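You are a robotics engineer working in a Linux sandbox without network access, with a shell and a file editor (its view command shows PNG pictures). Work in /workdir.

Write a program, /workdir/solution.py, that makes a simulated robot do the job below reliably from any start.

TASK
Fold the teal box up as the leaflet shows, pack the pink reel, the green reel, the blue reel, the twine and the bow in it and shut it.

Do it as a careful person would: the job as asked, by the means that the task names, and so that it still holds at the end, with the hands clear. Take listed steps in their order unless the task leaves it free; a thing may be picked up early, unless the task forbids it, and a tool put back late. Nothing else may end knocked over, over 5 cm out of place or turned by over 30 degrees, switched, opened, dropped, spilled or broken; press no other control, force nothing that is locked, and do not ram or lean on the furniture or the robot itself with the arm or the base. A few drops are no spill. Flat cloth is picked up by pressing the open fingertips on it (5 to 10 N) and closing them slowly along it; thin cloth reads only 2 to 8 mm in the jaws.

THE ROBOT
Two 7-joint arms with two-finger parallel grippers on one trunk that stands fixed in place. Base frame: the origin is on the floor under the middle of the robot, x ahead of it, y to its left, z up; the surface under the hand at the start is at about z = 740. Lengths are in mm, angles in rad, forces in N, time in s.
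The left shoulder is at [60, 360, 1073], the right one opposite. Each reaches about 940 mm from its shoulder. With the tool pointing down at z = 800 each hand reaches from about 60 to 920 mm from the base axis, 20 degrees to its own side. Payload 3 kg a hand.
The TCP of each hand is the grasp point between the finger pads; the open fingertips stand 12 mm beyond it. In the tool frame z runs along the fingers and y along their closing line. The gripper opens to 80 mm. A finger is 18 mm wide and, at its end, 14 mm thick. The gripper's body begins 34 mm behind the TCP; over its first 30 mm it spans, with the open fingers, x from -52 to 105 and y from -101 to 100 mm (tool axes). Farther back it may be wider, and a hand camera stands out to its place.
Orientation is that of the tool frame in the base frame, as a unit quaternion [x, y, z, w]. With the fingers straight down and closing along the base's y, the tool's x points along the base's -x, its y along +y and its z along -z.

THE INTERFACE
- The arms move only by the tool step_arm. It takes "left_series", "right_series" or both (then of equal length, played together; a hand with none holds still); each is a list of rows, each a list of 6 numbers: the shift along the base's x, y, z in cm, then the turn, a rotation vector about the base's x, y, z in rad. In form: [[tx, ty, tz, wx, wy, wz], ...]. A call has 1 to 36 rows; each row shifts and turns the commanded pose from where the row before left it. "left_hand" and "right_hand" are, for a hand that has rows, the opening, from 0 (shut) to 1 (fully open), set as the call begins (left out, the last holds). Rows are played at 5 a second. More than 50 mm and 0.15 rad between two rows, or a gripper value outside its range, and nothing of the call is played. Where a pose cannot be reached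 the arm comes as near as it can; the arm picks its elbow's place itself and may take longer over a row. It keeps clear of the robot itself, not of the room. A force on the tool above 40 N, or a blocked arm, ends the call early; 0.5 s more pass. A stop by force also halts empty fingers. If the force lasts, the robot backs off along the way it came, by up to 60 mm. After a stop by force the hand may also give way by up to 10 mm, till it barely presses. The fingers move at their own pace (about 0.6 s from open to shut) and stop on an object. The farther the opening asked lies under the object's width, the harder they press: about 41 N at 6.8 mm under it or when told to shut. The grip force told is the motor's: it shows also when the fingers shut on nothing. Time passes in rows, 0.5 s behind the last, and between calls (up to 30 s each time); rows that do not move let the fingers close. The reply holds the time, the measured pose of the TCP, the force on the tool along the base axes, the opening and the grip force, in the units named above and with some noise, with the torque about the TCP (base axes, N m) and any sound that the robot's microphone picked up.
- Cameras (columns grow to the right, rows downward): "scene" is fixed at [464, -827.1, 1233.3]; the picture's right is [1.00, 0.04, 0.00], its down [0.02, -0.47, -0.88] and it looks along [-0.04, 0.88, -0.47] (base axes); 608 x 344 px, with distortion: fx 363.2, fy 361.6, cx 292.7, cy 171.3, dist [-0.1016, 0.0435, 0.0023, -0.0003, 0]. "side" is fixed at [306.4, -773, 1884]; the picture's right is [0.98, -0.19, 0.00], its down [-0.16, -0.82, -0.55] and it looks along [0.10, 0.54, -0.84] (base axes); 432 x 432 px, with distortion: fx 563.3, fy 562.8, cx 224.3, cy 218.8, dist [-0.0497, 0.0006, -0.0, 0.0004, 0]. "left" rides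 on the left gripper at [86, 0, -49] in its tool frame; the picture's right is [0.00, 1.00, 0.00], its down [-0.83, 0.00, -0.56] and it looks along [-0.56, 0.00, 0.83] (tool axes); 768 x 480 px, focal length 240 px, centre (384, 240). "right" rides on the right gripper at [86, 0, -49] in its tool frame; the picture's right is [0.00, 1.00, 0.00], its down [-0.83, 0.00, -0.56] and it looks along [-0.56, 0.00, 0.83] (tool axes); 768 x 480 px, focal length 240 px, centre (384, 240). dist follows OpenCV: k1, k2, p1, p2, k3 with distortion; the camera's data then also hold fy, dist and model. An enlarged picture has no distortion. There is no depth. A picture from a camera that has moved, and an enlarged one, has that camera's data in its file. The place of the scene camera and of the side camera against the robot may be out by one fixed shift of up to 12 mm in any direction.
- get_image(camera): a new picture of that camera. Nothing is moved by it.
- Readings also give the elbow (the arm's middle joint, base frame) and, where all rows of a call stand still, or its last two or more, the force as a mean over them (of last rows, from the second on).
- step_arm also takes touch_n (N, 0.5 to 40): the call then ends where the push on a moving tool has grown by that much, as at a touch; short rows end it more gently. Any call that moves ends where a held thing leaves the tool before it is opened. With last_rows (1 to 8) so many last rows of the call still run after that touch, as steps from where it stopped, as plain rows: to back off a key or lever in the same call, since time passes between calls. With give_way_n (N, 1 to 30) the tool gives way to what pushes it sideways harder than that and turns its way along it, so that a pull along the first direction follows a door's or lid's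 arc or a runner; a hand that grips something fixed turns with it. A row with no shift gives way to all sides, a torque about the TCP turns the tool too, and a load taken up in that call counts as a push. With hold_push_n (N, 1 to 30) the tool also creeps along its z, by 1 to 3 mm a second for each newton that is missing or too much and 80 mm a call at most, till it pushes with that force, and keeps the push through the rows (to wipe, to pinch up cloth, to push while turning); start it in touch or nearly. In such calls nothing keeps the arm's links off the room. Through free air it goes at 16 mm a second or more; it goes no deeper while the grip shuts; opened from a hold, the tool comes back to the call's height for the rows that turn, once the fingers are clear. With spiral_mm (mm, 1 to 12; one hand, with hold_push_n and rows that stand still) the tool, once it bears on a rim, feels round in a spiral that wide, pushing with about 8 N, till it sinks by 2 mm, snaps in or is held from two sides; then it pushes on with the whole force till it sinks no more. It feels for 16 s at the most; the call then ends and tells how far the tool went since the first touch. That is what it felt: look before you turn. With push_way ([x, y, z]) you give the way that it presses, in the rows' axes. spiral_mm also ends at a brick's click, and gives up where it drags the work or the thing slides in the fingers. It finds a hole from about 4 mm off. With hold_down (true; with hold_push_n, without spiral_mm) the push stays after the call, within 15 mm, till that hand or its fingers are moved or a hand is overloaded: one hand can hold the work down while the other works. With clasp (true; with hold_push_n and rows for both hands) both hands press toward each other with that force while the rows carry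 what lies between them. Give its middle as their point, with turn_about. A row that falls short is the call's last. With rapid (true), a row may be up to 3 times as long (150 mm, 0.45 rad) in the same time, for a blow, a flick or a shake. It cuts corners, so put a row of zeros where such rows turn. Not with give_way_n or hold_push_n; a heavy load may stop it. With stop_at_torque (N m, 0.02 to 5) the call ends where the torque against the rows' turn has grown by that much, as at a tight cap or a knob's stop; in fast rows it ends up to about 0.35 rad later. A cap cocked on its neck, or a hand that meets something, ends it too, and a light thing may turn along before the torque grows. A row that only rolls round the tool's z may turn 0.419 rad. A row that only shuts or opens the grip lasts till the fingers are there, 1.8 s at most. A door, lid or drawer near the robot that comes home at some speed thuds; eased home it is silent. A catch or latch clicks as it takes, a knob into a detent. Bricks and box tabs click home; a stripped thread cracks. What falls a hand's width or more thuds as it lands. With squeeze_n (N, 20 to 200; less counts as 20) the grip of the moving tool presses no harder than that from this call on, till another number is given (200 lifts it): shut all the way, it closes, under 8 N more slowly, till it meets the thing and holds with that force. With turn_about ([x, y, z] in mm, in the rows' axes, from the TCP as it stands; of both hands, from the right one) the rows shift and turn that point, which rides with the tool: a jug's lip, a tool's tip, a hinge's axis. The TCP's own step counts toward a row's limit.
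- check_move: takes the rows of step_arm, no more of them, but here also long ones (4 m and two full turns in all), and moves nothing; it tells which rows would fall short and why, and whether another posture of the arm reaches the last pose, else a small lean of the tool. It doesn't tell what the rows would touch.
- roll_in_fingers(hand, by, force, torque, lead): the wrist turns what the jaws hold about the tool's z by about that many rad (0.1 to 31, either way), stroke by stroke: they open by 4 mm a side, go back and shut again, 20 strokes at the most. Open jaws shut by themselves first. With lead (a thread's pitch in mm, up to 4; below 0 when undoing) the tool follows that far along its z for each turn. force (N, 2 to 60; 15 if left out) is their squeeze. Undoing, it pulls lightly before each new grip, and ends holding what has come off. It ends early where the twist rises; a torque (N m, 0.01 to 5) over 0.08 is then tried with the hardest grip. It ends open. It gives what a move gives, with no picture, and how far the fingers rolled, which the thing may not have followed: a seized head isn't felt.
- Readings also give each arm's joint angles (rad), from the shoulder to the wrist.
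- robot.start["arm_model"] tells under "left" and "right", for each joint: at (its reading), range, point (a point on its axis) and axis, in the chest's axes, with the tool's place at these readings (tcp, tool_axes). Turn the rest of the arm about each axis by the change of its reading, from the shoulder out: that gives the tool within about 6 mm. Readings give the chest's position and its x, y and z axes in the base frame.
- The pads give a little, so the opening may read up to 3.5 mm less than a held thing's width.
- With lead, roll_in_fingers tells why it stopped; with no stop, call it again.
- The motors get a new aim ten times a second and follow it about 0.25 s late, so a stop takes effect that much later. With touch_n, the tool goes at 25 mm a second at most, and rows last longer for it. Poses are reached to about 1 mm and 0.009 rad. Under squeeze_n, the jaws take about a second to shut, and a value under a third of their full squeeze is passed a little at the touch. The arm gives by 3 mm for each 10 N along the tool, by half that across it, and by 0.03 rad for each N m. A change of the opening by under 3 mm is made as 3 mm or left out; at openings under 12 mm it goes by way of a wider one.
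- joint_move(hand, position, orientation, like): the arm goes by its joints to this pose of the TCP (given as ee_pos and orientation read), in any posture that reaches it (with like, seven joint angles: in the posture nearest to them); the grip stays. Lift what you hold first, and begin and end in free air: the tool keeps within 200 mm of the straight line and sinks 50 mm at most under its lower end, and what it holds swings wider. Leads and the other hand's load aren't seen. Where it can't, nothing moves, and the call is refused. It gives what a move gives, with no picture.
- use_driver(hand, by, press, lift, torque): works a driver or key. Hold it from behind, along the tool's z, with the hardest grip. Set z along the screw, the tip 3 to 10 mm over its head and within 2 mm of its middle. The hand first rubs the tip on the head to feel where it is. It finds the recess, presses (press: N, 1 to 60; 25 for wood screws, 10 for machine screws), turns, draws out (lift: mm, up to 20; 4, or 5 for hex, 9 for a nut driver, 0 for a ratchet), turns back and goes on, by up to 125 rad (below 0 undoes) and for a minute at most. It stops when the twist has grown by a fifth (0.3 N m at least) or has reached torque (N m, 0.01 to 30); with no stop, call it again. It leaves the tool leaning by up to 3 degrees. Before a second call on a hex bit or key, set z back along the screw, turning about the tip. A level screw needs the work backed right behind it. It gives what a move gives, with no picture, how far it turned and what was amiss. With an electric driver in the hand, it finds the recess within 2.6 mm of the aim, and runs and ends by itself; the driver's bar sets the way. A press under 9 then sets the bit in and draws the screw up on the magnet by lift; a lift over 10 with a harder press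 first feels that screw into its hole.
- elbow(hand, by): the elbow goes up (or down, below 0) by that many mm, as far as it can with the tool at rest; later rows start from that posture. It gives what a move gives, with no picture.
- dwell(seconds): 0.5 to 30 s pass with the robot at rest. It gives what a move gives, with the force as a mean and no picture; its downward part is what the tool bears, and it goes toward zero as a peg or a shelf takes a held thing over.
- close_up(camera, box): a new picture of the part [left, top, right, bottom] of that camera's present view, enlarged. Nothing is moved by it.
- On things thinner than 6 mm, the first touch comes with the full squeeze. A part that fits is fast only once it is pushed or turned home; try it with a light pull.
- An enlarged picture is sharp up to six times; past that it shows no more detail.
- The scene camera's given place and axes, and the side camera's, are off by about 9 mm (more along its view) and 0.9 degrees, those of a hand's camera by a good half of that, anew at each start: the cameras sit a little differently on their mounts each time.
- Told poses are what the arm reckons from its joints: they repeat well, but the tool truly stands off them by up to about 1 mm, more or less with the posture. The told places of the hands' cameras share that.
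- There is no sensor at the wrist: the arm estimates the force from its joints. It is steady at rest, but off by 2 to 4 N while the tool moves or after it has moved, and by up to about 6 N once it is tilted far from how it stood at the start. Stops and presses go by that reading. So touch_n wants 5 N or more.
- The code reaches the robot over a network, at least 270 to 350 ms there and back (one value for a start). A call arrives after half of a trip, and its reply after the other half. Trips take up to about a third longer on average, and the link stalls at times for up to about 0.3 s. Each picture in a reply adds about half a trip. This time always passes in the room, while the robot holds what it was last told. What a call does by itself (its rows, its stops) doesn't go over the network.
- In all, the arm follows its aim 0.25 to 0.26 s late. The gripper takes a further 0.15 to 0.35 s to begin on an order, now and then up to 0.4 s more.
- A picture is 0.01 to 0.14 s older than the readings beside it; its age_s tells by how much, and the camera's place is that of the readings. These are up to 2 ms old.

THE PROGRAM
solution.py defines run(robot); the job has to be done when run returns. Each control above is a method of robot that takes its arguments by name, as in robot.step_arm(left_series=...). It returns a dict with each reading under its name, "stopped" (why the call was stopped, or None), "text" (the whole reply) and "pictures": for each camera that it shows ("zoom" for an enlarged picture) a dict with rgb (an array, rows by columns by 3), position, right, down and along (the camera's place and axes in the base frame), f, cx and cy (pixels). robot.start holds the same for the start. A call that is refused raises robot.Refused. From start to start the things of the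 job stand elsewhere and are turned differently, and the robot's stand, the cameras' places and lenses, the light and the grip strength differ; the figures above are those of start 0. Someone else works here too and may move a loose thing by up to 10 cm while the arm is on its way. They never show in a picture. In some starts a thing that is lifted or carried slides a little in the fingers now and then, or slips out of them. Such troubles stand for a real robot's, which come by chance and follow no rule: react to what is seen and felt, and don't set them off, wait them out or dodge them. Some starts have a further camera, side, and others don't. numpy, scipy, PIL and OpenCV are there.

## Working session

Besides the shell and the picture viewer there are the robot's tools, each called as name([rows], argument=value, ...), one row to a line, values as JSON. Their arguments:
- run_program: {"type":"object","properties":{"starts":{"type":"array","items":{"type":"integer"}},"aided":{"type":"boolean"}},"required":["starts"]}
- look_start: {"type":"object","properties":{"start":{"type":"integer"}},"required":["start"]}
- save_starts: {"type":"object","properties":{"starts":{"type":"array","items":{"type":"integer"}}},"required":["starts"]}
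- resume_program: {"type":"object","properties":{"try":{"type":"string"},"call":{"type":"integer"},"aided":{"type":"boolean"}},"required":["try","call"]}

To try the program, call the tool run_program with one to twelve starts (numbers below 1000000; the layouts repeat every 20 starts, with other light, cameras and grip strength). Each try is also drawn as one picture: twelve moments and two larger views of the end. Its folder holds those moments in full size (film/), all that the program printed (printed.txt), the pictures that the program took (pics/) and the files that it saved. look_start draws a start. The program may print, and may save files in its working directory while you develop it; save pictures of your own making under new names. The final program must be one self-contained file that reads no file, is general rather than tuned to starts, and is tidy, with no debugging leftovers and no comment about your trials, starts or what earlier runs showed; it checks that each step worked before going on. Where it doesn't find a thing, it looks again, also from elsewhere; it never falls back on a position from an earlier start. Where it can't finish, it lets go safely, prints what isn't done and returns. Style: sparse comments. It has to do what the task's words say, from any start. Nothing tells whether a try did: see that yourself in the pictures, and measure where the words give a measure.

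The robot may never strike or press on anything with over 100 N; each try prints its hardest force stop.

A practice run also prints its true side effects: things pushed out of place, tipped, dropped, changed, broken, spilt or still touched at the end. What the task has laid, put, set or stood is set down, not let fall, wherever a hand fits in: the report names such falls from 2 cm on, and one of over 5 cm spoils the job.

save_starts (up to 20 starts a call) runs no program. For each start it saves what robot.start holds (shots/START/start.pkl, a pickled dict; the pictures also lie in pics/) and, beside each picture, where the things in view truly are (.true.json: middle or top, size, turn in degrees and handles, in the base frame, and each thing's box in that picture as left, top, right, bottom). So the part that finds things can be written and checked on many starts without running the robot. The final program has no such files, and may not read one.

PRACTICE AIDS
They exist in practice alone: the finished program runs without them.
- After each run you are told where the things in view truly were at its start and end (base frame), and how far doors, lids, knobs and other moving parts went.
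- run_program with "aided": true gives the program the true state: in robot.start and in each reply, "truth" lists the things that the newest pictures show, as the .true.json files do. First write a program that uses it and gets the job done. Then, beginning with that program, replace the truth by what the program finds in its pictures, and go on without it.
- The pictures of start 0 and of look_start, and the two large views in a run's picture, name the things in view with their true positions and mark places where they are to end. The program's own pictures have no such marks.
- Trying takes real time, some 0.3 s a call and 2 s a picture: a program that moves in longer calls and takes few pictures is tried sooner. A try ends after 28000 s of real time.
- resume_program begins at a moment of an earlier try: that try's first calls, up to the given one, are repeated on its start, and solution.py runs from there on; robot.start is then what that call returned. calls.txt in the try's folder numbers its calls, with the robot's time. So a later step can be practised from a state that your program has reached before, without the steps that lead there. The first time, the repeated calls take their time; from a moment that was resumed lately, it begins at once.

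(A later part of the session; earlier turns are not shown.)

```bash
cd /workdir && cat kin.py vis.py
```

```text
FOREARM = [(330, 0, 58), (270, 0, 58), (215, 0, 56), (170, 40, 45), (120, 70, 38), (60, 82, 42), (0, 80, 50)]
HAND = ([(0, 0, -245, 46), (0, 0, -165, 46), (0, 0, -125, 46), (0, 65, -125, 32), (0, -65, -125, 32), (86, 0, -49, 22),
         (55, 0, -80, 15), (-34, 0, -82, 22), (0, 0, -5, 20)]
        + [(0, y, z, 30) for y in (-72, -36, 0, 36, 72) for z in (-62, -92)])


class Arm:
    """An arm's kinematics and its outline as spheres, in the base frame."""

    def __init__(self, start, hand):
        model, chest = start['arm_model'][hand], np.array(start['chest position'])
        self.zero, self.limits = np.array(model['at']), np.array(model['range'])
        self.points, self.axes = np.array(model['point']) + chest, np.array([unit(a) for a in model['axis']])
        self.tcp, self.tool = np.array(model['tcp']) + chest, np.array(model['tool_axes']).T
        self.inward = 1 if hand == R else -1

    def chain(self, q):
        """The joints' points and axes and the tool's place and axes."""
        rot, shift, points, axes = np.eye(3), np.zeros(3), [], []
        steps = Rot.from_rotvec(self.axes * (q - self.zero)[:, None]).as_matrix()
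        for point, axis, step in zip(self.points, self.axes, steps):
            points.append(rot @ point + shift)
            axes.append(rot @ axis)
            rot = rot @ step
            shift = points[-1] - rot @ point
        return np.array(points), np.array(axes), rot @ self.tcp + shift, rot @ self.tool

    def jacobian(self, q):
        points, axes, tcp, tool = self.chain(q)
        return np.c_[np.cross(axes, tcp - points), 300 * axes].T, tcp, tool

    def solve(self, pos, rot, q):
        """The joint angles nearest to q for this pose, or None."""
        for _ in range(40):
            jac, tcp, tool = self.jacobian(q)
            miss = np.r_[pos - tcp, 300 * Rot.from_matrix(rot @ tool.T).as_rotvec()]
            if np.linalg.norm(miss) < 0.5:
                return q
            step = jac.T @ np.linalg.solve(jac @ jac.T + 100 * np.eye(6), miss)
            q = np.clip(q + step / max(1, np.abs(step).max() / 0.4), *self.limits.T)
        return None

    def follow(self, q, poses):
        """The joint angles along the poses, as far as they can be reached."""
        path = []
        for pos, rot in poses:
            q = self.solve(pos, rot, q)
            if q is None:
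                break
            path.append(q)
        return path

    def swivel(self, q):
        """How many degrees the elbow is swung outward about the line from shoulder to wrist."""
        points = self.chain(q)[0]
        line, elbow = unit(points[5] - points[1]), points[3] - points[1]
        left = unit(np.cross(UP, line))
        return np.degrees(np.arctan2(-self.inward * elbow @ left, elbow @ np.cross(line, left)))

    def swing(self, q, swivel):
        """The posture with the same tool pose whose swivel comes nearest to the one given."""
        _, pos, rot = self.jacobian(q)
        for _ in range(60):
            now = self.swivel(q)
            if abs(swivel - now) < 1:
                break
            idle = np.linalg.svd(self.jacobian(q)[0])[2][-1]
            rate = (self.swivel(q + 0.01 * idle) - now) / 0.01
            ahead = self.solve(pos, rot, q + idle * np.clip((swivel - now) / rate, -0.1, 0.1))
            if ahead is None or self.room(ahead) < min(0.08, self.room(q)):
                break
            q = ahead
        return q

    def room(self, q):
        return min((q - self.limits[:, 0]).min(), (self.limits[:, 1] - q).min())

    def spheres(self, q):
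        points, axes, tcp, tool = self.chain(q)
        elbow, wrist, side = points[3], points[5], axes[5] * self.inward
        fore = axes[4] * np.sign(axes[4] @ (elbow - wrist))
        head = tcp - 207 * tool[:, 2]
        body = [(elbow, 75)] + [(wrist + t * fore + s * side, r) for t, s, r in FOREARM]
        body += [(wrist + (head - wrist) * k + 5 * side, 50) for k in (0, 0.5, 1)]
        body += [(tcp + tool @ vec(*p), r) for *p, r in HAND]
        return np.array([p for p, _ in body]), np.array([r for _, r in body], float)


def finger_spheres(pos, rot, gap):
    spots = [(0, s * (gap / 2 + y), z, r) for s in (1, -1) for y, z, r in ((6, 3, 16), (12, -12, 19), (16, -27, 22))]
    return np.array([pos + rot @ vec(*p) for *p, _ in spots]), np.array([r for *_, r in spots], float)


def gap_between(a, b):
    return (np.linalg.norm(a[0][:, None] - b[0], axis=2) - a[1][:, None] - b[1]).min()


CARD = 3.0
ANGLES = ['front', 'top', 'inner', 'back', 'lid', 'flap'] + [
    (kind, s) for s in (1, -1) for kind in ('side', 'front ear', 'back ear', 'wing')]


def mirrored(half):
    return half + [(-x, y) for x, y in half[::-1]]


def blank():
    """Each panel's parent, a point of its crease, the way it points and its outline, all lying flat."""
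    wing = [(82.6 + 36.4 * sind(a), 178 - 43 * cosd(a)) for a in range(0, 91, 15)] + [(119, 259), (82.6, 273)]
    panels = {
        'base': (None, (0, 0), (0, 1), mirrored([(86.5, -81.5), (86.5, 81.5)])),
        'front': ('base', (0, -81.5), (0, -1), mirrored([(88, -81.5), (88, -128.5)])),
        'top': ('front', (0, -128.5), (0, -1), mirrored([(86, -128.5), (86, -135.6)])),
        'inner': ('top', (0, -135.6), (0, -1),
                  mirrored([(84, -135.6), (81, -182), (64, -182), (62, -185), (34, -185), (32, -182)])),
        'back': ('base', (0, 81.5), (0, 1), mirrored([(85, 81.5), (85, 128.9)])),
        'lid': ('back', (0, 128.9), (0, 1), mirrored([(82.6, 128.9), (82.6, 281)])),
        'flap': ('lid', (0, 281), (0, 1), mirrored([(75, 281), (63, 319)]))}
    for s in (1, -1):
        for kind, parent, crease, out, outline in (
                ('side', 'base', (86.5, 0), (1, 0), [(86.5, -78), (133.6, -78), (133.6, 78), (86.5, 78)]),
                ('front ear', ('side', s), (0, -78), (0, -1), [(90, -78), (90, -139), (122, -139), (131.5, -119), (131.5, -78)]),
                ('back ear', ('side', s), (0, 78), (0, 1), [(90, 78), (90, 131), (120, 131), (131.5, 112), (131.5, 78)]),
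                ('wing', 'lid', (82.6, 0), (1, 0), wing)):
            panels[kind, s] = (parent, *[np.array(v, float) * (s, 1) for v in (crease, out, outline)])
    return panels


class Box:
    """The carton's place on the table and the angle of each crease."""

    PANELS = blank()

    def __init__(self, pose=(0, 0, 0), angles=None):
        self.pose = np.array(pose, float)
        self.angles = dict(angles or dict.fromkeys(ANGLES, 0.0))

    def frames(self):
        """For each panel the rotation and shift from the flat blank's plane to the base frame."""
        frames = {'base': (turn(UP, self.pose[2]), vec(*self.pose[:2], TABLE + CARD / 2))}
        for name, (parent, crease, out, _) in self.PANELS.items():
            if parent:
                rot, shift = frames[parent]
                bent, crease = rot @ turn((out[1], -out[0], 0), self.angles[name]), vec(*crease, 0)
                frames[name] = bent, shift + (rot - bent) @ crease
        return frames

    def faces(self):
        """The outlines of both faces of each panel."""
        return [np.c_[self.PANELS[name][3], np.full(len(self.PANELS[name][3]), z)] @ rot.T + shift
                for name, (rot, shift) in self.frames().items() for z in (-CARD / 2, CARD / 2)]

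    def placed(self, owner, points):
        """Points of the flat blank, each on the panel with that number, in the base frame."""
        rots, shifts = map(np.array, zip(*self.frames().values()))
        return np.einsum('nij,nj->ni', rots[owner], points) + shifts[owner]


def edge_points(spacing=5.0):
    """Points along all panel outlines: the panel's number, the point, the way along and the way out."""
    found = []
    for number, (*_, outline) in enumerate(Box.PANELS.values()):
        corners = np.c_[outline, np.zeros(len(outline))]
        ahead = np.roll(corners, -1, 0)
        sense = np.sign(np.cross(corners, ahead)[:, 2].sum())
        for a, b in zip(corners, ahead):
            count, along = int(round(np.linalg.norm(b - a) / spacing)) - 1, unit(b - a)
            found += [(number, a + (b - a) * (k + 1) / (count + 1), along, sense * np.cross(along, UP))
                      for k in range(count)]
    return [np.array(column) for column in zip(*found)]


EDGES = edge_points()


class View:
    """One picture of a hand camera. `mount` is the camera's offset from its told place, which all its views share."""

    def __init__(self, picture, mount, spheres):
        self.told = np.array(picture['position']), np.c_[picture['right'], picture['down'], picture['along']]
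        self.focal, self.middle = picture['f'], vec(picture['cx'], picture['cy']) - 0.5
        self.mount = mount
        self.rgb = cv2.GaussianBlur(picture['rgb'].astype(np.float32), (0, 0), 0.8)
        red, green, blue = cv2.split(self.rgb)
        self.red = red
        self.teal = (np.minimum(green, blue) - red) / (np.maximum(green, blue) + 4)
        self.open = self.not_behind(*spheres)

    def camera(self):
        place, axes = self.told
        return place + axes @ self.mount[:3], axes @ Rot.from_rotvec(np.radians(self.mount[3:])).as_matrix()

    def project(self, points):
        place, axes = self.camera()
        local = (points - place) @ axes
        return self.middle + self.focal * local[..., :2] / np.maximum(local[..., 2:], 10)

    def rays(self, pixels):
        local = np.concatenate([(pixels - self.middle) / self.focal, np.ones_like(pixels[..., :1])], -1)
        return local @ self.camera()[1].T

    def on_level(self, pixels, height):
        """Where the pixels' rays meet the level plane that high over the table."""
        place, rays = self.camera()[0], self.rays(np.asarray(pixels, float))
        return place + rays * (TABLE + height - place[2]) / np.minimum(rays[..., 2:], -0.05)

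    def not_behind(self, centres, radii):
        """The pixels that none of the robot's spheres covers."""
        rows, columns = self.red.shape
        rays = self.rays(np.stack(np.meshgrid(np.arange(1.5, columns, 4), np.arange(1.5, rows, 4)), -1))
        centres = centres - self.camera()[0]
        depth = rays / np.linalg.norm(rays, axis=-1, keepdims=True) @ centres.T
        covered = ((depth > 0) & ((centres ** 2).sum(1) - depth ** 2 < radii ** 2)).any(-1)
        covered[-8:] = True
        return cv2.resize((~covered).astype(np.uint8), (columns, rows), interpolation=cv2.INTER_NEAREST)

    def draw(self, outlines, shrink=1):
        mask = np.zeros(self.red[::shrink, ::shrink].shape, np.uint8)
        for outline in outlines:
            cv2.fillPoly(mask, [np.round(self.project(outline) * 16 / shrink).astype(np.int32)], 1, shift=4)
        return mask


def sample(image, pixels):
    pixels = pixels.astype(np.float32).reshape(len(pixels), -1, 2)
    return cv2.remap(image.astype(np.float32), pixels[..., 0], pixels[..., 1], cv2.INTER_LINEAR)


def match_outline(view, box, reach):
    """Pairs the box's outline in the view with teal edges within `reach` pixels. Gives the pairs and how many were tried."""
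    owner, points, along, out = EDGES
    middle, ahead, outer, upper = [view.project(box.placed(owner, points + shift)) for shift in (0, along, out, UP)]
    normal = (ahead - middle)[:, ::-1] * (1, -1)
    normal /= np.linalg.norm(normal, axis=1, keepdims=True) + 1e-9
    normal *= np.sign(((outer - middle) * normal).sum(1))[:, None]
    face = CARD / 2 * np.sign(((upper - middle) * normal).sum(1))[:, None]
    pixels = middle + (upper - middle) * face
    points = points + face * UP

    def across(image, steps):
        return sample(image, pixels[:, None] + np.asarray(steps)[:, None] * normal[:, None])

    drawn = view.draw(box.faces())
    tried = (across(drawn, (2.5, 4, 6)).max(1) < 0.3) & (across(drawn, (-3, -5)).min(1) > 0.7) & (across(view.open, (-5, 0, 5)).min(1) > 0.9)
    steps = np.arange(-reach - 3, reach + 3.1, 0.5)
    teal, red = across(view.teal, steps), across(view.red, steps)
    rise = red[:, 7:-5] - red[:, 5:-7]
    edge = (teal[:, :-12] > TEAL) & (teal[:, 12:] < TEAL) & (across(view.open, steps[6:-6]) > 0.9)
    best = (edge * rise / (1 + (steps[6:-6] / reach) ** 2)).argmax(1).clip(1, rise.shape[1] - 2)
    before, peak, after = (rise[np.arange(len(best)), best + k] for k in (-1, 0, 1))
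    offset = steps[best + 6] + 0.25 * np.clip((after - before) / np.maximum(2 * peak - before - after, 1e-3), -1, 1)
    found = tried & edge[np.arange(len(best)), best] & (peak > 3)
    return (owner[found], points[found], (pixels + offset[:, None] * normal)[found], normal[found]), tried.sum()


TEAL = 0.36


def fit_box(views, box, slack, mounts=(), reaches=(12, 6, 3, 3)):
    """Fits the pose, the angles in `slack` (name: spread) and the camera mounts to the views.
    Gives the fitted box and the share of its outline that the views confirm."""
    names = list(slack)
    first = np.r_[box.pose, [box.angles[n] for n in names], np.zeros(6 * len(mounts))]
    spread = np.r_[10, 10, 5, list(slack.values()), [5, 5, 5, 0.6, 0.6, 0.6] * len(mounts)]

    def unpack(values):
        for mount, part in zip(mounts, values[3 + len(names):].reshape(-1, 6)):
            mount[:] = part
        return Box(values[:3], {**box.angles, **dict(zip(names, values[3:]))})

    def misses(values):
        now = unpack(values)
        return np.concatenate([((view.project(now.placed(owner, points)) - pixels) * normal).sum(1)
                               for view, ((owner, points, pixels, normal), _) in zip(views, pairs)])

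    values = first.copy()
    for reach in reaches:
        pairs = [match_outline(view, unpack(values), reach) for view in views]
        miss = misses(values)
        slope = np.array([(misses(values + 0.01 * e) - miss) / 0.01 for e in np.eye(len(values))]).T
        step = np.zeros(len(values))
        for scale in (1, 0.5, 0.3, 0.2, 0.2):
            weighted = slope.T * 0.25 / (1 + ((miss + slope @ step) / (scale * reach)) ** 2)
            step = np.linalg.solve(weighted @ slope + np.diag(spread ** -2.0), (first - values) / spread ** 2 - weighted @ miss)
        values += step
    tried = sum(count for _, count in pairs)
    return unpack(values), (np.abs(misses(values)) < 1.8).sum() / max(tried, 40)


def search_box(view, angles):
    """Boxes with these angles that cover one of the large teal patches, the best of each quarter turn."""
    _, labels, stats, _ = cv2.connectedComponentsWithStats(((view.teal > TEAL) & (view.open > 0)).astype(np.uint8))
    shown, best = view.open[::4, ::4], {}

    def middle(mask):
        return view.on_level(4 * np.argwhere(mask).mean(0)[::-1], 0)[:2]

    for label in 1 + np.argsort(-stats[1:, cv2.CC_STAT_AREA])[:2]:
        patch = labels[::4, ::4] == label
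        for yaw in range(0, 360, 6) if patch.sum() > 100 else ():
            box, quarter = Box((*middle(patch), yaw), angles), (yaw + 45) % 360 // 90
            for _ in range(4):
                drawn = (view.draw(box.faces(), 4) & shown) > 0
                overlap = (drawn & patch).sum() / (drawn | patch).sum()
                if overlap > best.get(quarter, (0.4,))[0]:
                    best[quarter] = overlap, Box(box.pose, angles)
                if drawn.any():
                    box.pose[:2] += middle(patch) - middle(drawn)
    return [box for _, box in best.values()]
```

```bash
cd /workdir && cat job.py dev.py e.py && cat steps.py
```

```text
class Job(Rig):
    """The rig with what it has seen of the room."""

    def __init__(self, robot):
        super().__init__(robot)
        self.mounts = {h: np.zeros(6) for h in (L, R)}
        self.box = Box()

    def view(self, hand):
        picture = self.robot.get_image(camera=hand)['pictures'][hand]
        other = R if hand == L else L
        parts = [finger_spheres(*self.measured(h), self.width(h)) for h in (L, R)]
        parts.append(self.arms[other].spheres(self.joints(other)))
        return View(picture, self.mounts[hand], [np.concatenate(column) for column in zip(*parts)])

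    def look_over(self):
        """Both cameras' views of the whole work place, from high up."""
        self.set_frame(0, 0, 180)
        self.travel({h: [(vec(*self.pos(h)[:2], HIGH), None), (vec(-370, -200 * SIDE[h], HIGH), down(0))] for h in (L, R)},
                    {L: 80, R: 80})
        return [self.view(h) for h in (L, R)]

    def find_box(self, views):
        fits = [fit_box(views, box, {}, reaches=(14, 10, 6, 4)) for view in views for box in search_box(view, self.box.angles)]
        self.box, share = max(fits, key=lambda fit: fit[1], default=(self.box, 0))
        return share

    def calibrate(self):
        """Looks at the flat blank from three sides with each camera, which tells how the cameras sit."""
        views = self.look_over()
        self.find_box(views)
        middle = -(self.box.frames()['back'][0] @ vec(0, 70, 0))[:2] - self.box.pose[:2]
        self.travel({h: [(vec(-400, -380 * SIDE[h], HIGH), down(-90 * SIDE[h]))] for h in (L, R)})
        for hand in (L, R):
            s = SIDE[hand]
            self.swing_elbow(hand)
            home = self.aim_pos(hand), self.aim_rot(hand)
            for azimuth, shift, height in ((180, (-50, -30 * s), 310), (90, (20, -130 * s), 190)):
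                spot = self.within_reach(hand, vec(*(middle + shift), height), 700)
                self.travel({hand: [(vec(*spot[:2], 310), down(-s * azimuth)), (spot, None)]})
                views.append(self.view(hand))
            self.travel({hand: [(vec(*spot[:2], 310), None), home]})
        self.box, share = fit_box(views, self.box, {}, list(self.mounts.values()), (14, 10, 6, 3, 3))
        return share

    def within_reach(self, hand, p, radius):
        shoulder = self.axes.T @ (vec(60, 360 * SIDE[hand], 0) - self.origin) * (1, 1, 0) + p[2] * UP
        return shoulder + unit(p - shoulder) * np.clip(np.linalg.norm(p - shoulder), 360, radius)


HIGH = 350.0


# ---- development helpers
import traceback, pickle
class Dev(Job):
    n=0
    def view(s,hand):
        r=s.robot.get_image(camera=hand); picture=r['pictures'][hand]
        other = R if hand == L else L
        parts = [finger_spheres(*s.measured(h), s.width(h)) for h in (L, R)]+[s.arms[other].spheres(s.joints(other))]
        sph=[np.concatenate(column) for column in zip(*parts)]
        pickle.dump((hand,{k:v for k,v in picture.items() if k!='rgb'},cv2.imencode('.png',picture['rgb'])[1],sph,r.get('truth')),open(f'v{s.n:03d}.pkl','wb')); s.n+=1
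        return View(picture,s.mounts[hand],sph)
    def swung(s,h,a,b): pass
def run(robot):
    try: main(Dev(robot))
    except Trouble as e: print('TROUBLE',e,traceback.format_exc().split('\n')[-8:-3:2])
def main(g):
    q=g.calibrate(); print(g.box.pose.round(1),round(q,2),[m.round(2).tolist() for m in g.mounts.values()],round(g.least))


CARD = 3.0
TIP = 12.0
FINGER = 13.0
FINGER_HALF = 8.5


def tcp_for(rot, point, way, gap=0.0):
    """The TCP that puts the foot of the finger's back that faces `way` at `point`."""
    side = np.sign(rot[:, 1] @ way)
    low = FINGER_HALF * abs(rot[2, 0])
    return point - rot @ vec(0, side * (gap / 2 + FINGER), TIP) + low * UP


def grip_edge(rig, hand, rot, edge, out, gap=0):
    """Sets the back of the shut fingers against a flat panel's edge, just over the table."""
    start = tcp_for(rot, edge + 7 * out, -out, gap)
    rig.come_down(hand, start + 4 * UP, rot, gap)
    floor = rig.touch(hand, -UP, 13, step=0.4)
    if floor is None:
        raise Trouble('the table was not felt')
    start[2] = floor[2] + 1.5
    rig.go(hand, (start + 1.5 * UP, rot, 1.5), (start - out, rot, 0.6))
    hit = rig.touch(hand, -out, 14, step=0.5, force=5)
    if hit is None:
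        return None
    return vec(hit[0], hit[1], floor[2] + 0.3 - 0.7 * out @ rig.outward(hand))


def fold_up(rig, hand, rot, hinge, out, width, over, times=2):
    """Lifts a flat panel by its edge, then bends it on to `over` degrees with the fingertip."""
    foot = grip_edge(rig, hand, rot, hinge + width * out, out)
    if foot is None:
        return False
    pivot = foot - width * out

    def by_edge(a):
        return pivot + (width - 4 - 0.1 * a) * cosd(a) * out + width * sind(a) * UP

    def by_face(a):
        if a <= 90:
            reach, height = width * cosd(a) + CARD / 2 * sind(a) - 3, max(5.0, width * sind(a) - 11)
        else:
            r = min((width - 12) / sind(a), width - 7)
            reach, height = r * cosd(a) - 1.5 * sind(a), r * sind(a) + CARD / 2 + 1.5 * cosd(a)
        return pivot + reach * out + height * UP

    rig.go(hand, (foot + out, rot, 1), (by_edge(0), rot, 1.7), rest=2)
    rig.show([hand], 'pushed %s' % foot.round(1))
    rig.go(hand, *[(by_edge(a), rot, 3) for a in range(5, 51, 5)], rest=2)
    rig.show([hand], 'lifted')
    rig.go(hand, *[(by_edge(a) + (50 - a) / 3 * out, rot, 6) for a in (40, 30, 20)], (foot + 5 * out + 5 * UP, rot, 4),
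           *[(by_face(a), rot, 4) for a in range(20, 90, 10)])
    there = [(by_face(a), rot, 6) for a in range(90, over - 4, 10)] + [(by_face(over), rot, 3)] * 2
    back = [(by_face(a), rot, 8) for a in range(over - 10, 65, -10)]
    rig.go(hand, *there)
    rig.show([hand]); rig.snap('max')
    rig.go(hand, *(back + there) * (times - 1), *back, (by_face(70) + 12 * out, rot, 6))
    return True


def stand_by(rig, hand, y):
    """Takes the idle hand to its own side of the work."""
    p = rig.aim_pos(hand)
    if (p[1] - y) * (1 if hand == R else -1) < 0:
        rig.travel({hand: [(vec(0, y, max(p[2], 140)), down(90 if hand == R else -90))]})


def hold(rig, hand, rot, x, y, bias=(0, 0), top=CARD, force=24, gap=80):
    stand_by(rig, *((R, y + 230) if hand == L else (L, y - 230)))
    spot = vec(x, y, top + TIP)
    rig.come_down(hand, spot + 7 * UP, rot, gap)
    rig.press(hand, bias, force=force)
    rig.true_frame(); rig.show([hand], 'held')


def fold_side(rig, s, gap):
    out = vec(s, 0, 0)
    rot = down(90)
    hold(rig, L, down(-90, 3, -90), -31 * s, -56, (1.5 * s, 0), gap=gap)
    fold_up(rig, R, rot, vec(86.5 * s, 56, 0), out, 47, 166, 2)
    rig.snap('rest')
    rig.rise(R)
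    rig.rise(L)
    rig.snap('free')


def fold_ear(rig, hand, s, end, tilt=8.0, over=170):
    """Sweeps the ear at the corner (s, end) round with the shut fingers."""
    rot = down(90 * end, 12, 90 * end)

    def spot(a, r=40.0):
        height = 45 - 12 * min(a, 120) / 120
        hinge = vec(s * (86.5 + height * sind(tilt)), 78 * end, 0)
        along = vec(-s * sind(a), end * cosd(a), 0)
        face = vec(s * cosd(a), end * sind(a), 0)
        reach = CARD / 2 + FINGER * abs(cosd(a)) + FINGER_HALF * abs(sind(a))
        return hinge + r * along + reach * face + (30 + TIP) * UP

    start = spot(0) + vec(40 * s, 0, 0)
    rig.come_down(hand, start, rot, 0)
    back = [(spot(a), rot, 8) for a in range(over - 15, 80, -15)]
    there = [(spot(over), rot, 4)] * 2
    rig.go(hand, *[(spot(a), rot, 6) for a in range(0, over, 15)], *there)
    rig.show([hand]); rig.snap('ear max')
    rig.go(hand, *back, *back[::-1], *there, *back, (spot(70), rot, 8))
    rig.rise(hand)


def raise_front(rig):
    out, rot, x = vec(0, -1, 0), down(180), -15
    foot = grip_edge(rig, L, rot, vec(x, -182, 0), out)
    pivot = foot - 100.5 * out

    def by_edge(a):
        return pivot + (97.5 - 0.07 * a) * cosd(a) * out + (100.5 - 0.07 * a) * sind(a) * UP

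    rig.go(L, (foot + out, rot, 1), (by_edge(0), rot, 2.5), rest=2)
    rig.go(L, *[(by_edge(a), rot, 4) for a in range(5, 61, 5)], rest=2)
    rig.show([L]); rig.snap('lifted')
    rig.go(L, *[(by_edge(a) + (60 - a) / 2 * out, rot, 8) for a in (50, 40, 30, 20)], rest=2)
    rig.snap('rest')
    rig.rise(L)


def stand_side(rig, hand, s, end):
    rot = down(90 * end, 12, 90 * end)
    start = vec(130 * s, 60 * end, 37 + TIP)
    rig.come_down(hand, start, rot, 0)
    rig.go(hand, (vec(100 * s, start[1], start[2]), rot, 5), rest=2)
    rig.go(hand, (start, rot, 5))
    rig.rise(hand)


def roll_front(rig):
    rot, x = down(180), -15

    def at(y, z, gap=50):
        return vec(x, y - gap / 2 - FINGER, z + TIP), rot, 4

    def over(a):
        r = 48 - 13 * a / 70
        return -82 + r * sind(a) - 1.5 * cosd(a), 48.5 + r * cosd(a) + 5 * sind(a)

    def up(a):
        return -81.5 - 100.5 * cosd(a) - 1.5 * sind(a), 1.5 + 100.5 * sind(a) - 1.5 * cosd(a) - (12 - 7 * (a - 30) / 60)

    rig.come_down(L, at(-185, 36)[0], rot, 50)
    for way in ([up(a) for a in range(25, 91, 5)], [over(10), over(20)], [over(30), over(40)], [over(50), over(60)],
                [over(70), (-42, 61)], [(-38, 54)], [(-35, 46)], [(-33, 38)]):
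        why = rig.go(L, *[at(*p) for p in way], rest=2)
        rig.show(); rig.snap(str(np.round(way[-1])), half=130)
        if why:
            raise Trouble(why)


def pinch_front(rig):
    rot, p = down(180), vec(-15, -78, 34)
    rig.come_down(L, p, rot, 34)
    rig.go(L, (p, rot), grip=0, rest=5)
    return p, rot


def slide_tray(rig, x, y, yaw):
    p, rot = pinch_front(rig)
    rig.set_frame(x, y, yaw)
    rig.go(L, (p + 0.5 * UP, rot, 10), rest=2)
    rig.go(L, (p, rot), grip=34, rest=4)
    rig.rise(L)


def fold_back_ears(rig):
    hold(rig, L, down(-90, 10, -90), 0, -79, top=52.5)
    for s in (1, -1):
        fold_ear(rig, R, s, 1, tilt=1.5)
        rig.snap('rest')
    rig.rise(L)


def fold_flap(rig):
    hold(rig, L, down(0), 15, 135, (0, 1.5))
    fold_up(rig, R, down(180, 15, 180), vec(-52, 281, 0), vec(0, 1, 0), 38, 100, 1)
    rig.snap('rest')
    rig.rise(R)
    rig.rise(L)


def fold_wings(rig):
    hold(rig, L, down(-90, 20, -90), 0, 146, gap=70, top=5)
    for s in (1, -1):
        rig.true_frame()
        fold_up(rig, R, down(90), vec(82.6 * s, 248, 0), vec(s, 0, 0), 36.4, 176, 2)
        rig.snap('rest')
        rig.rise(R)
    rig.rise(L)


def on_lid(wall, lid, s, off=CARD / 2):
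    """The point `s` from the hinge and `off` outside the lid, for these angles of back wall and lid."""
    e = wall + lid
    return vec(0, 81.5 + 47.4 * cosd(wall) + s * cosd(e) + off * sind(e), 1.5 + 47.4 * sind(wall) + s * sind(e) - off * cosd(e))


def poke(wall, lid, s, off=0.0, step=6):
    """The way point at which the right hand's fingertips bear on the lid from outside."""
    rot = down(90, 35, 90)
    side = np.clip((wall + lid - 145) / 8, -1, 1)
    return on_lid(wall, lid, s, CARD / 2 + 3 + off) - rot @ vec(5.5 * side, 0, TIP - 3), rot, step


def raise_back(rig):
    def at(a, shift=0.0, step=8):
        rot = down(180, np.interp(a, (0, 25, 85), (-20, -5, 39)), -90)
        reach = np.interp(a, (0, 20), (199.5, 197.5))
        return vec(0, 81.5 + reach * cosd(a), 1.5 + reach * sind(a)) + rot @ vec(0, shift, -27), rot, step

    first = at(0, 5)
    rig.come_down(R, first[0] + 3 * UP, first[1], 36)
    rig.snap('round', cam='scene', half=280)
    rig.go(R, at(0, step=1.5), grip=0, rest=4)
    rig.show(); rig.snap('pinched', cam='right')
    hold(rig, L, down(-90, 25, -90), 0, -78, top=53, force=18)
    rig.go(R, *[at(a) for a in range(4, 86, 3)], rest=1)
    rig.show(); rig.snap('top', cam='right')
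    rig.go(R, *[at(a, step=14) for a in range(81, 36, -4)], rest=1)
    rig.go(R, at(37), grip=40, rest=4)
    rig.go(R, (rig.aim_pos(R) + rig.aim_rot(R) @ vec(0, 0, -70), None, 10))
    rig.snap('rest', cam='right')
    rig.rise(L)


def push_lid(e, off=0.0, step=6):
    """The right hand's way point with its front finger on the lid, which stands at `e` degrees."""
    rot = down(180, 30, 90)
    lid = np.interp(e, (36, 100, 115, 180), (6, 14, 25, 90))
    if e < 150:
        s, edge = np.interp(e, (108, 133, 150), (141, 88, 85)), 40 + FINGER
    else:
        s, edge = np.interp(e, (150, 158, 161, 180), (72, 72, 71.5, 67.5)), 40
    return on_lid(e - lid, lid, s, CARD / 2 + off) - rot @ vec(0, -edge, TIP), rot, step


def shut_lid(rig):
    hold(rig, L, down(-90, 35, -90), 0, -78, top=56, force=18)
    first = push_lid(24)
    rig.come_down(R, first[0] + vec(0, 45, 0), first[1], 80, height=200)
    rig.go(R, first)
    for a, b in ((27, 109), (111, 134)):
        rig.go(R, *[push_lid(e) for e in range(a, b, 3)], rest=1)
        rig.show(); rig.snap(str(b), cam='left'); rig.snap(cam='scene', say=False, half=260)
    rot = down(-90, 20, -90)
    rig.move({L: [(rig.aim_pos(L) + 20 * UP, None, 8), (vec(0, -140, 95), rot)]}, {L: 30}, rest=2)
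    rig.sync(L)
    rig.snap('left off', cam='left')
    rig.go(R, *[push_lid(e, -1, 4) for e in range(135, 162, 2)], rest=1)
    rig.show(); rig.snap('161', cam='left'); rig.snap(cam='scene', say=False)

    def tuck(e, way, r=32.0, off=0.0, step=2.5):
        along = vec(0, cosd(way), sind(way))
        face = vec(0, sind(way), -cosd(way))
        return on_lid(90, e - 90, 152, 0) + r * along + (CARD / 2 + off) * face - rot @ vec(-7.5, 0, TIP - 1), rot, step

    rig.go(L, tuck(161, 212, off=16, step=10))
    for a, b in ((206, 231), (234, 251), (254, 265)):
        rig.go(L, *[tuck(161, w, off=-(w - 206) / 15) for w in range(a, b, 4)], rest=1)
        rig.show(); rig.snap(str(b), cam='left')
    end = tuck(167.5, 263, 25, -4)
    rig.move({L: [(*end[:2], np.linalg.norm(end[0] - rig.aim_pos(L)) / 6.9)], R: [push_lid(e, -1, 9) for e in np.linspace(161, 167.5, 8)[1:]]}, rest=2)
    rig.show(); rig.snap('in', cam='left')
    rig.go(L, (rig.aim_pos(L) + vec(0, -20, 2), None, 3), (vec(0, -130, 95), None))
    rig.snap('let go', cam='left')
    rig.go(R, *[push_lid(e, -3, 2) for e in range(168, 181, 2)], rest=2)
    rig.show([R]); rig.snap('180', cam='left')
    rig.go(R, push_lid(180, -8, 2), rest=2)
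    rig.show([R]); rig.snap('pressed', cam='left')
    rig.go(R, (rig.aim_pos(R) + vec(0, 4, 0), None, 2), (rig.aim_pos(R) + vec(0, 6, 25), None, 3), rest=4)
    rig.show([R]); rig.snap('eased', cam='left'); rig.snap(cam='scene')
```

```bash
cd /workdir; ls runs | tail -8; ls runs/060_start21 | head -30; cat old/dev.py | head -90; cat clr.py top.py
```

```text
055_start2
056_start2
057_start2
058_start2
059_start2
060_start21
060_start26
060_start39
calls.txt
film
film.png
pics
printed.txt
solution.py
v000.pkl
v001.pkl
v002.pkl
v003.pkl
v004.pkl
v005.pkl


# ---- development helpers
import traceback
SHORT={'right side':'rs','left side':'ls','right front ear':'rfe','left front ear':'lfe','right back ear':'rbe','left back ear':'lbe','front wall':'fw','wall top':'wt','inner wall':'iw','back wall':'bw','lid':'lid','right lid wing':'rw','left lid wing':'lw','lid flap':'fl'}
class Dev(Rig):
    verbose=False; only=None
    def __init__(s,robot):
        super().__init__(robot); s.T={}; s.note(robot.start)
        s.cams={}
    def note(s,r):
        for t in (r.get('truth') or []): s.T[t['name']]=t
    def log(s,hands,why):
        extra=[l for l in s.last['text'].split('\n') if not l.startswith(('stops so far','time','left_','right_','chest','left joints','right joints','stopped'))]
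        odd=why and 'as much as was asked' not in why
        far=[h for h in hands if not why and np.linalg.norm((s.measured(h)[0]-s.aim[h][0])[:2])>2.5+0.45*np.linalg.norm(s.force(h))]
        if s.verbose or odd or extra or far: s.show(hands,('OFF ' if far else '')+(why or '')[:(30 if not odd else 160)]+' '.join(e[:160] for e in extra))
    def show(s,hands=(L,R),msg=''):
        o=f"t{s.last['time']:.0f}"
        for h in hands:
            o+=f" {h[0].upper()} {s.pos(h).round(1).tolist()} e{(s.pos(h)-s.aim_pos(h)).round(1).tolist()} F{s.force(h).round(1).tolist()} g{s.width(h)}"
        print(o.replace(', ',','),msg)
    def swung(s,h,a,b):
        c=s.arms[h].swivel(s.joints(h))
        if abs(c-b)>4: print('   swing',h,round(a),'asked',round(b),'got',round(c))
    def gap(s,tag):
        print('##',tag,'least gap',round(s.least)); s.least=999
    def pix(s,cam,P):
        if cam not in s.cams:
            r=s.robot.get_image(camera=cam); s.cams[cam]=r['pictures'][cam]
        c=s.cams[cam]; d=s.origin+s.axes@np.array(P,float)-np.array(c['position']); z=d@c['along']
        return vec(c['cx']+c['f']*(d@c['right'])/z,c['cy']+c['f']*(d@c['down'])/z),c['f']/z,c['rgb'].shape
    focus=(0,0,20)
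    def snap(s,tag='',cam='side',P=None,half=190,say=True):
        P=s.focus if P is None else P
        if cam in ('side','scene'):
            u,k,sh=s.pix(cam,P); w=half*k; hh=w*sh[0]/sh[1]
            r=s.robot.close_up(camera=cam,box=[int(max(0,u[0]-w)),int(max(0,u[1]-hh)),int(min(u[0]+w,sh[1])),int(min(u[1]+hh,sh[0]))])
        else: r=s.robot.get_image(camera=cam)
        s.note(r)
        if say and r.get('truth'):
            o=[]
            for t in sorted(r['truth'],key=lambda t:t['name']):
                n=t['name']
                if n=='teal box':
                    c=s.axes.T@(np.array(t['centre'])-s.origin); o.append(f"BOX({c[0]:.0f},{c[1]:.0f},{c[2]:.0f} yaw{t['yaw']:.0f} tilt{t['tilt']:.0f})")
                elif n.startswith('teal') and 'now' in t and abs(t['now'])>1 and (s.only is None or SHORT.get(n[9:]) in s.only): o.append(f"{SHORT.get(n[9:],n[9:])}={t['now']:.0f}")
            print('  ',tag,' '.join(o))
        return r
    def true_frame(s):
        if 'teal box' not in s.T: s.note(s.robot.get_image(camera='side'))
        else: s.snap(say=False,half=120,P=(0,0,20)) if s.axes[0,0]!=1 else None
        b=s.T['teal box']; s.set_frame(b['centre'][0],b['centre'][1],b['yaw'])
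def run(robot):
    try: main(Dev(robot))
    except Trouble as e: print('TROUBLE',e,traceback.format_exc().split('\n')[-8:-3:2])
import pickle
exec(open('core.py').read()); exec(open('kin.py').read())
np.set_printoptions(precision=2,suppress=True,linewidth=170)
st=pickle.load(open('shots/2/start.pkl','rb')); A={h:Arm(st,h) for h in (L,R)}
def ik(h,fr,p,rot,sw):
    ax=turn(UP,fr[2]); P=vec(fr[0],fr[1],TABLE)+ax@vec(*p); Rm=ax@rot
    s=A[h].inward; b=np.arctan2(s*P[1]+360,P[0]-60)
    best=None
    for q7 in (-2.6,-0.8,1.0):
        q=A[h].solve(P,Rm,vec(b-0.4,0.4,0.5,2.0,0,0.7,q7))
        if q is not None: return A[h].swing(q,sw)
def clear(fr,l,r,sl=0,sr=0,who=False):
    ql=ik(L,fr,*l,sl); qr=ik(R,fr,*r,sr)
    if ql is None: return -999
    if qr is None: return -888
    a,b=A[L].spheres(ql),A[R].spheres(qr)
    d=np.linalg.norm(a[0][:,None]-b[0],axis=2)-a[1][:,None]-b[1]
    if who: return round(d.min()),np.unravel_index(d.argmin(),d.shape)
    return round(d.min())
import pickle,json,glob,cv2,numpy as np
def projd(c,P):
    d=P-np.array(c['position']); z=d@np.array(c['along']); x=d@np.array(c['right'])/z; y=d@np.array(c['down'])/z
    k=c.get('dist',[0]*5); r=x*x+y*y; f=1+k[0]*r+k[1]*r*r+k[4]*r**3
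    xd=x*f+2*k[2]*x*y+k[3]*(r+2*x*x); yd=y*f+k[2]*(r+2*y*y)+2*k[3]*x*y
    u=c['cx']+c['f']*xd; v=c['cy']+c.get('fy',c['f'])*yd
    u[z<1]=-1
    return u.astype('f'),v.astype('f')
ims=[]
for s in range(20):
    S=pickle.load(open(f'shots/{s}/start.pkl','rb'))
    g=np.mgrid[0:220,0:340].astype(float)
    P=np.stack([1100-g[0]*4.5,700-g[1]*4.5,g[0]*0+740],-1)
    out=None
    for cam in ('scene','side'):
        c=S['pictures'][cam]; u,v=projd(c,P)
        im=cv2.remap(np.ascontiguousarray(c['rgb'][...,::-1]),u,v,cv2.INTER_LINEAR)
        if out is None: out=im
        else:
            m=im.sum(2)>0; out[m]=im[m]
    for x in (300,500,700): cv2.line(out,(0,int((1100-x)/4.5)),(8,int((1100-x)/4.5)),(0,0,255),1)
    for y in (-400,0,400): cv2.line(out,(int((700-y)/4.5),210),(int((700-y)/4.5),220),(0,0,255),1)
    cv2.putText(out,str(s),(3,15),0,.6,(0,255,255),2); ims.append(out)
cv2.imwrite('pics/top.png',np.vstack([np.hstack(ims[i:i+5]) for i in range(0,20,5)]))
```

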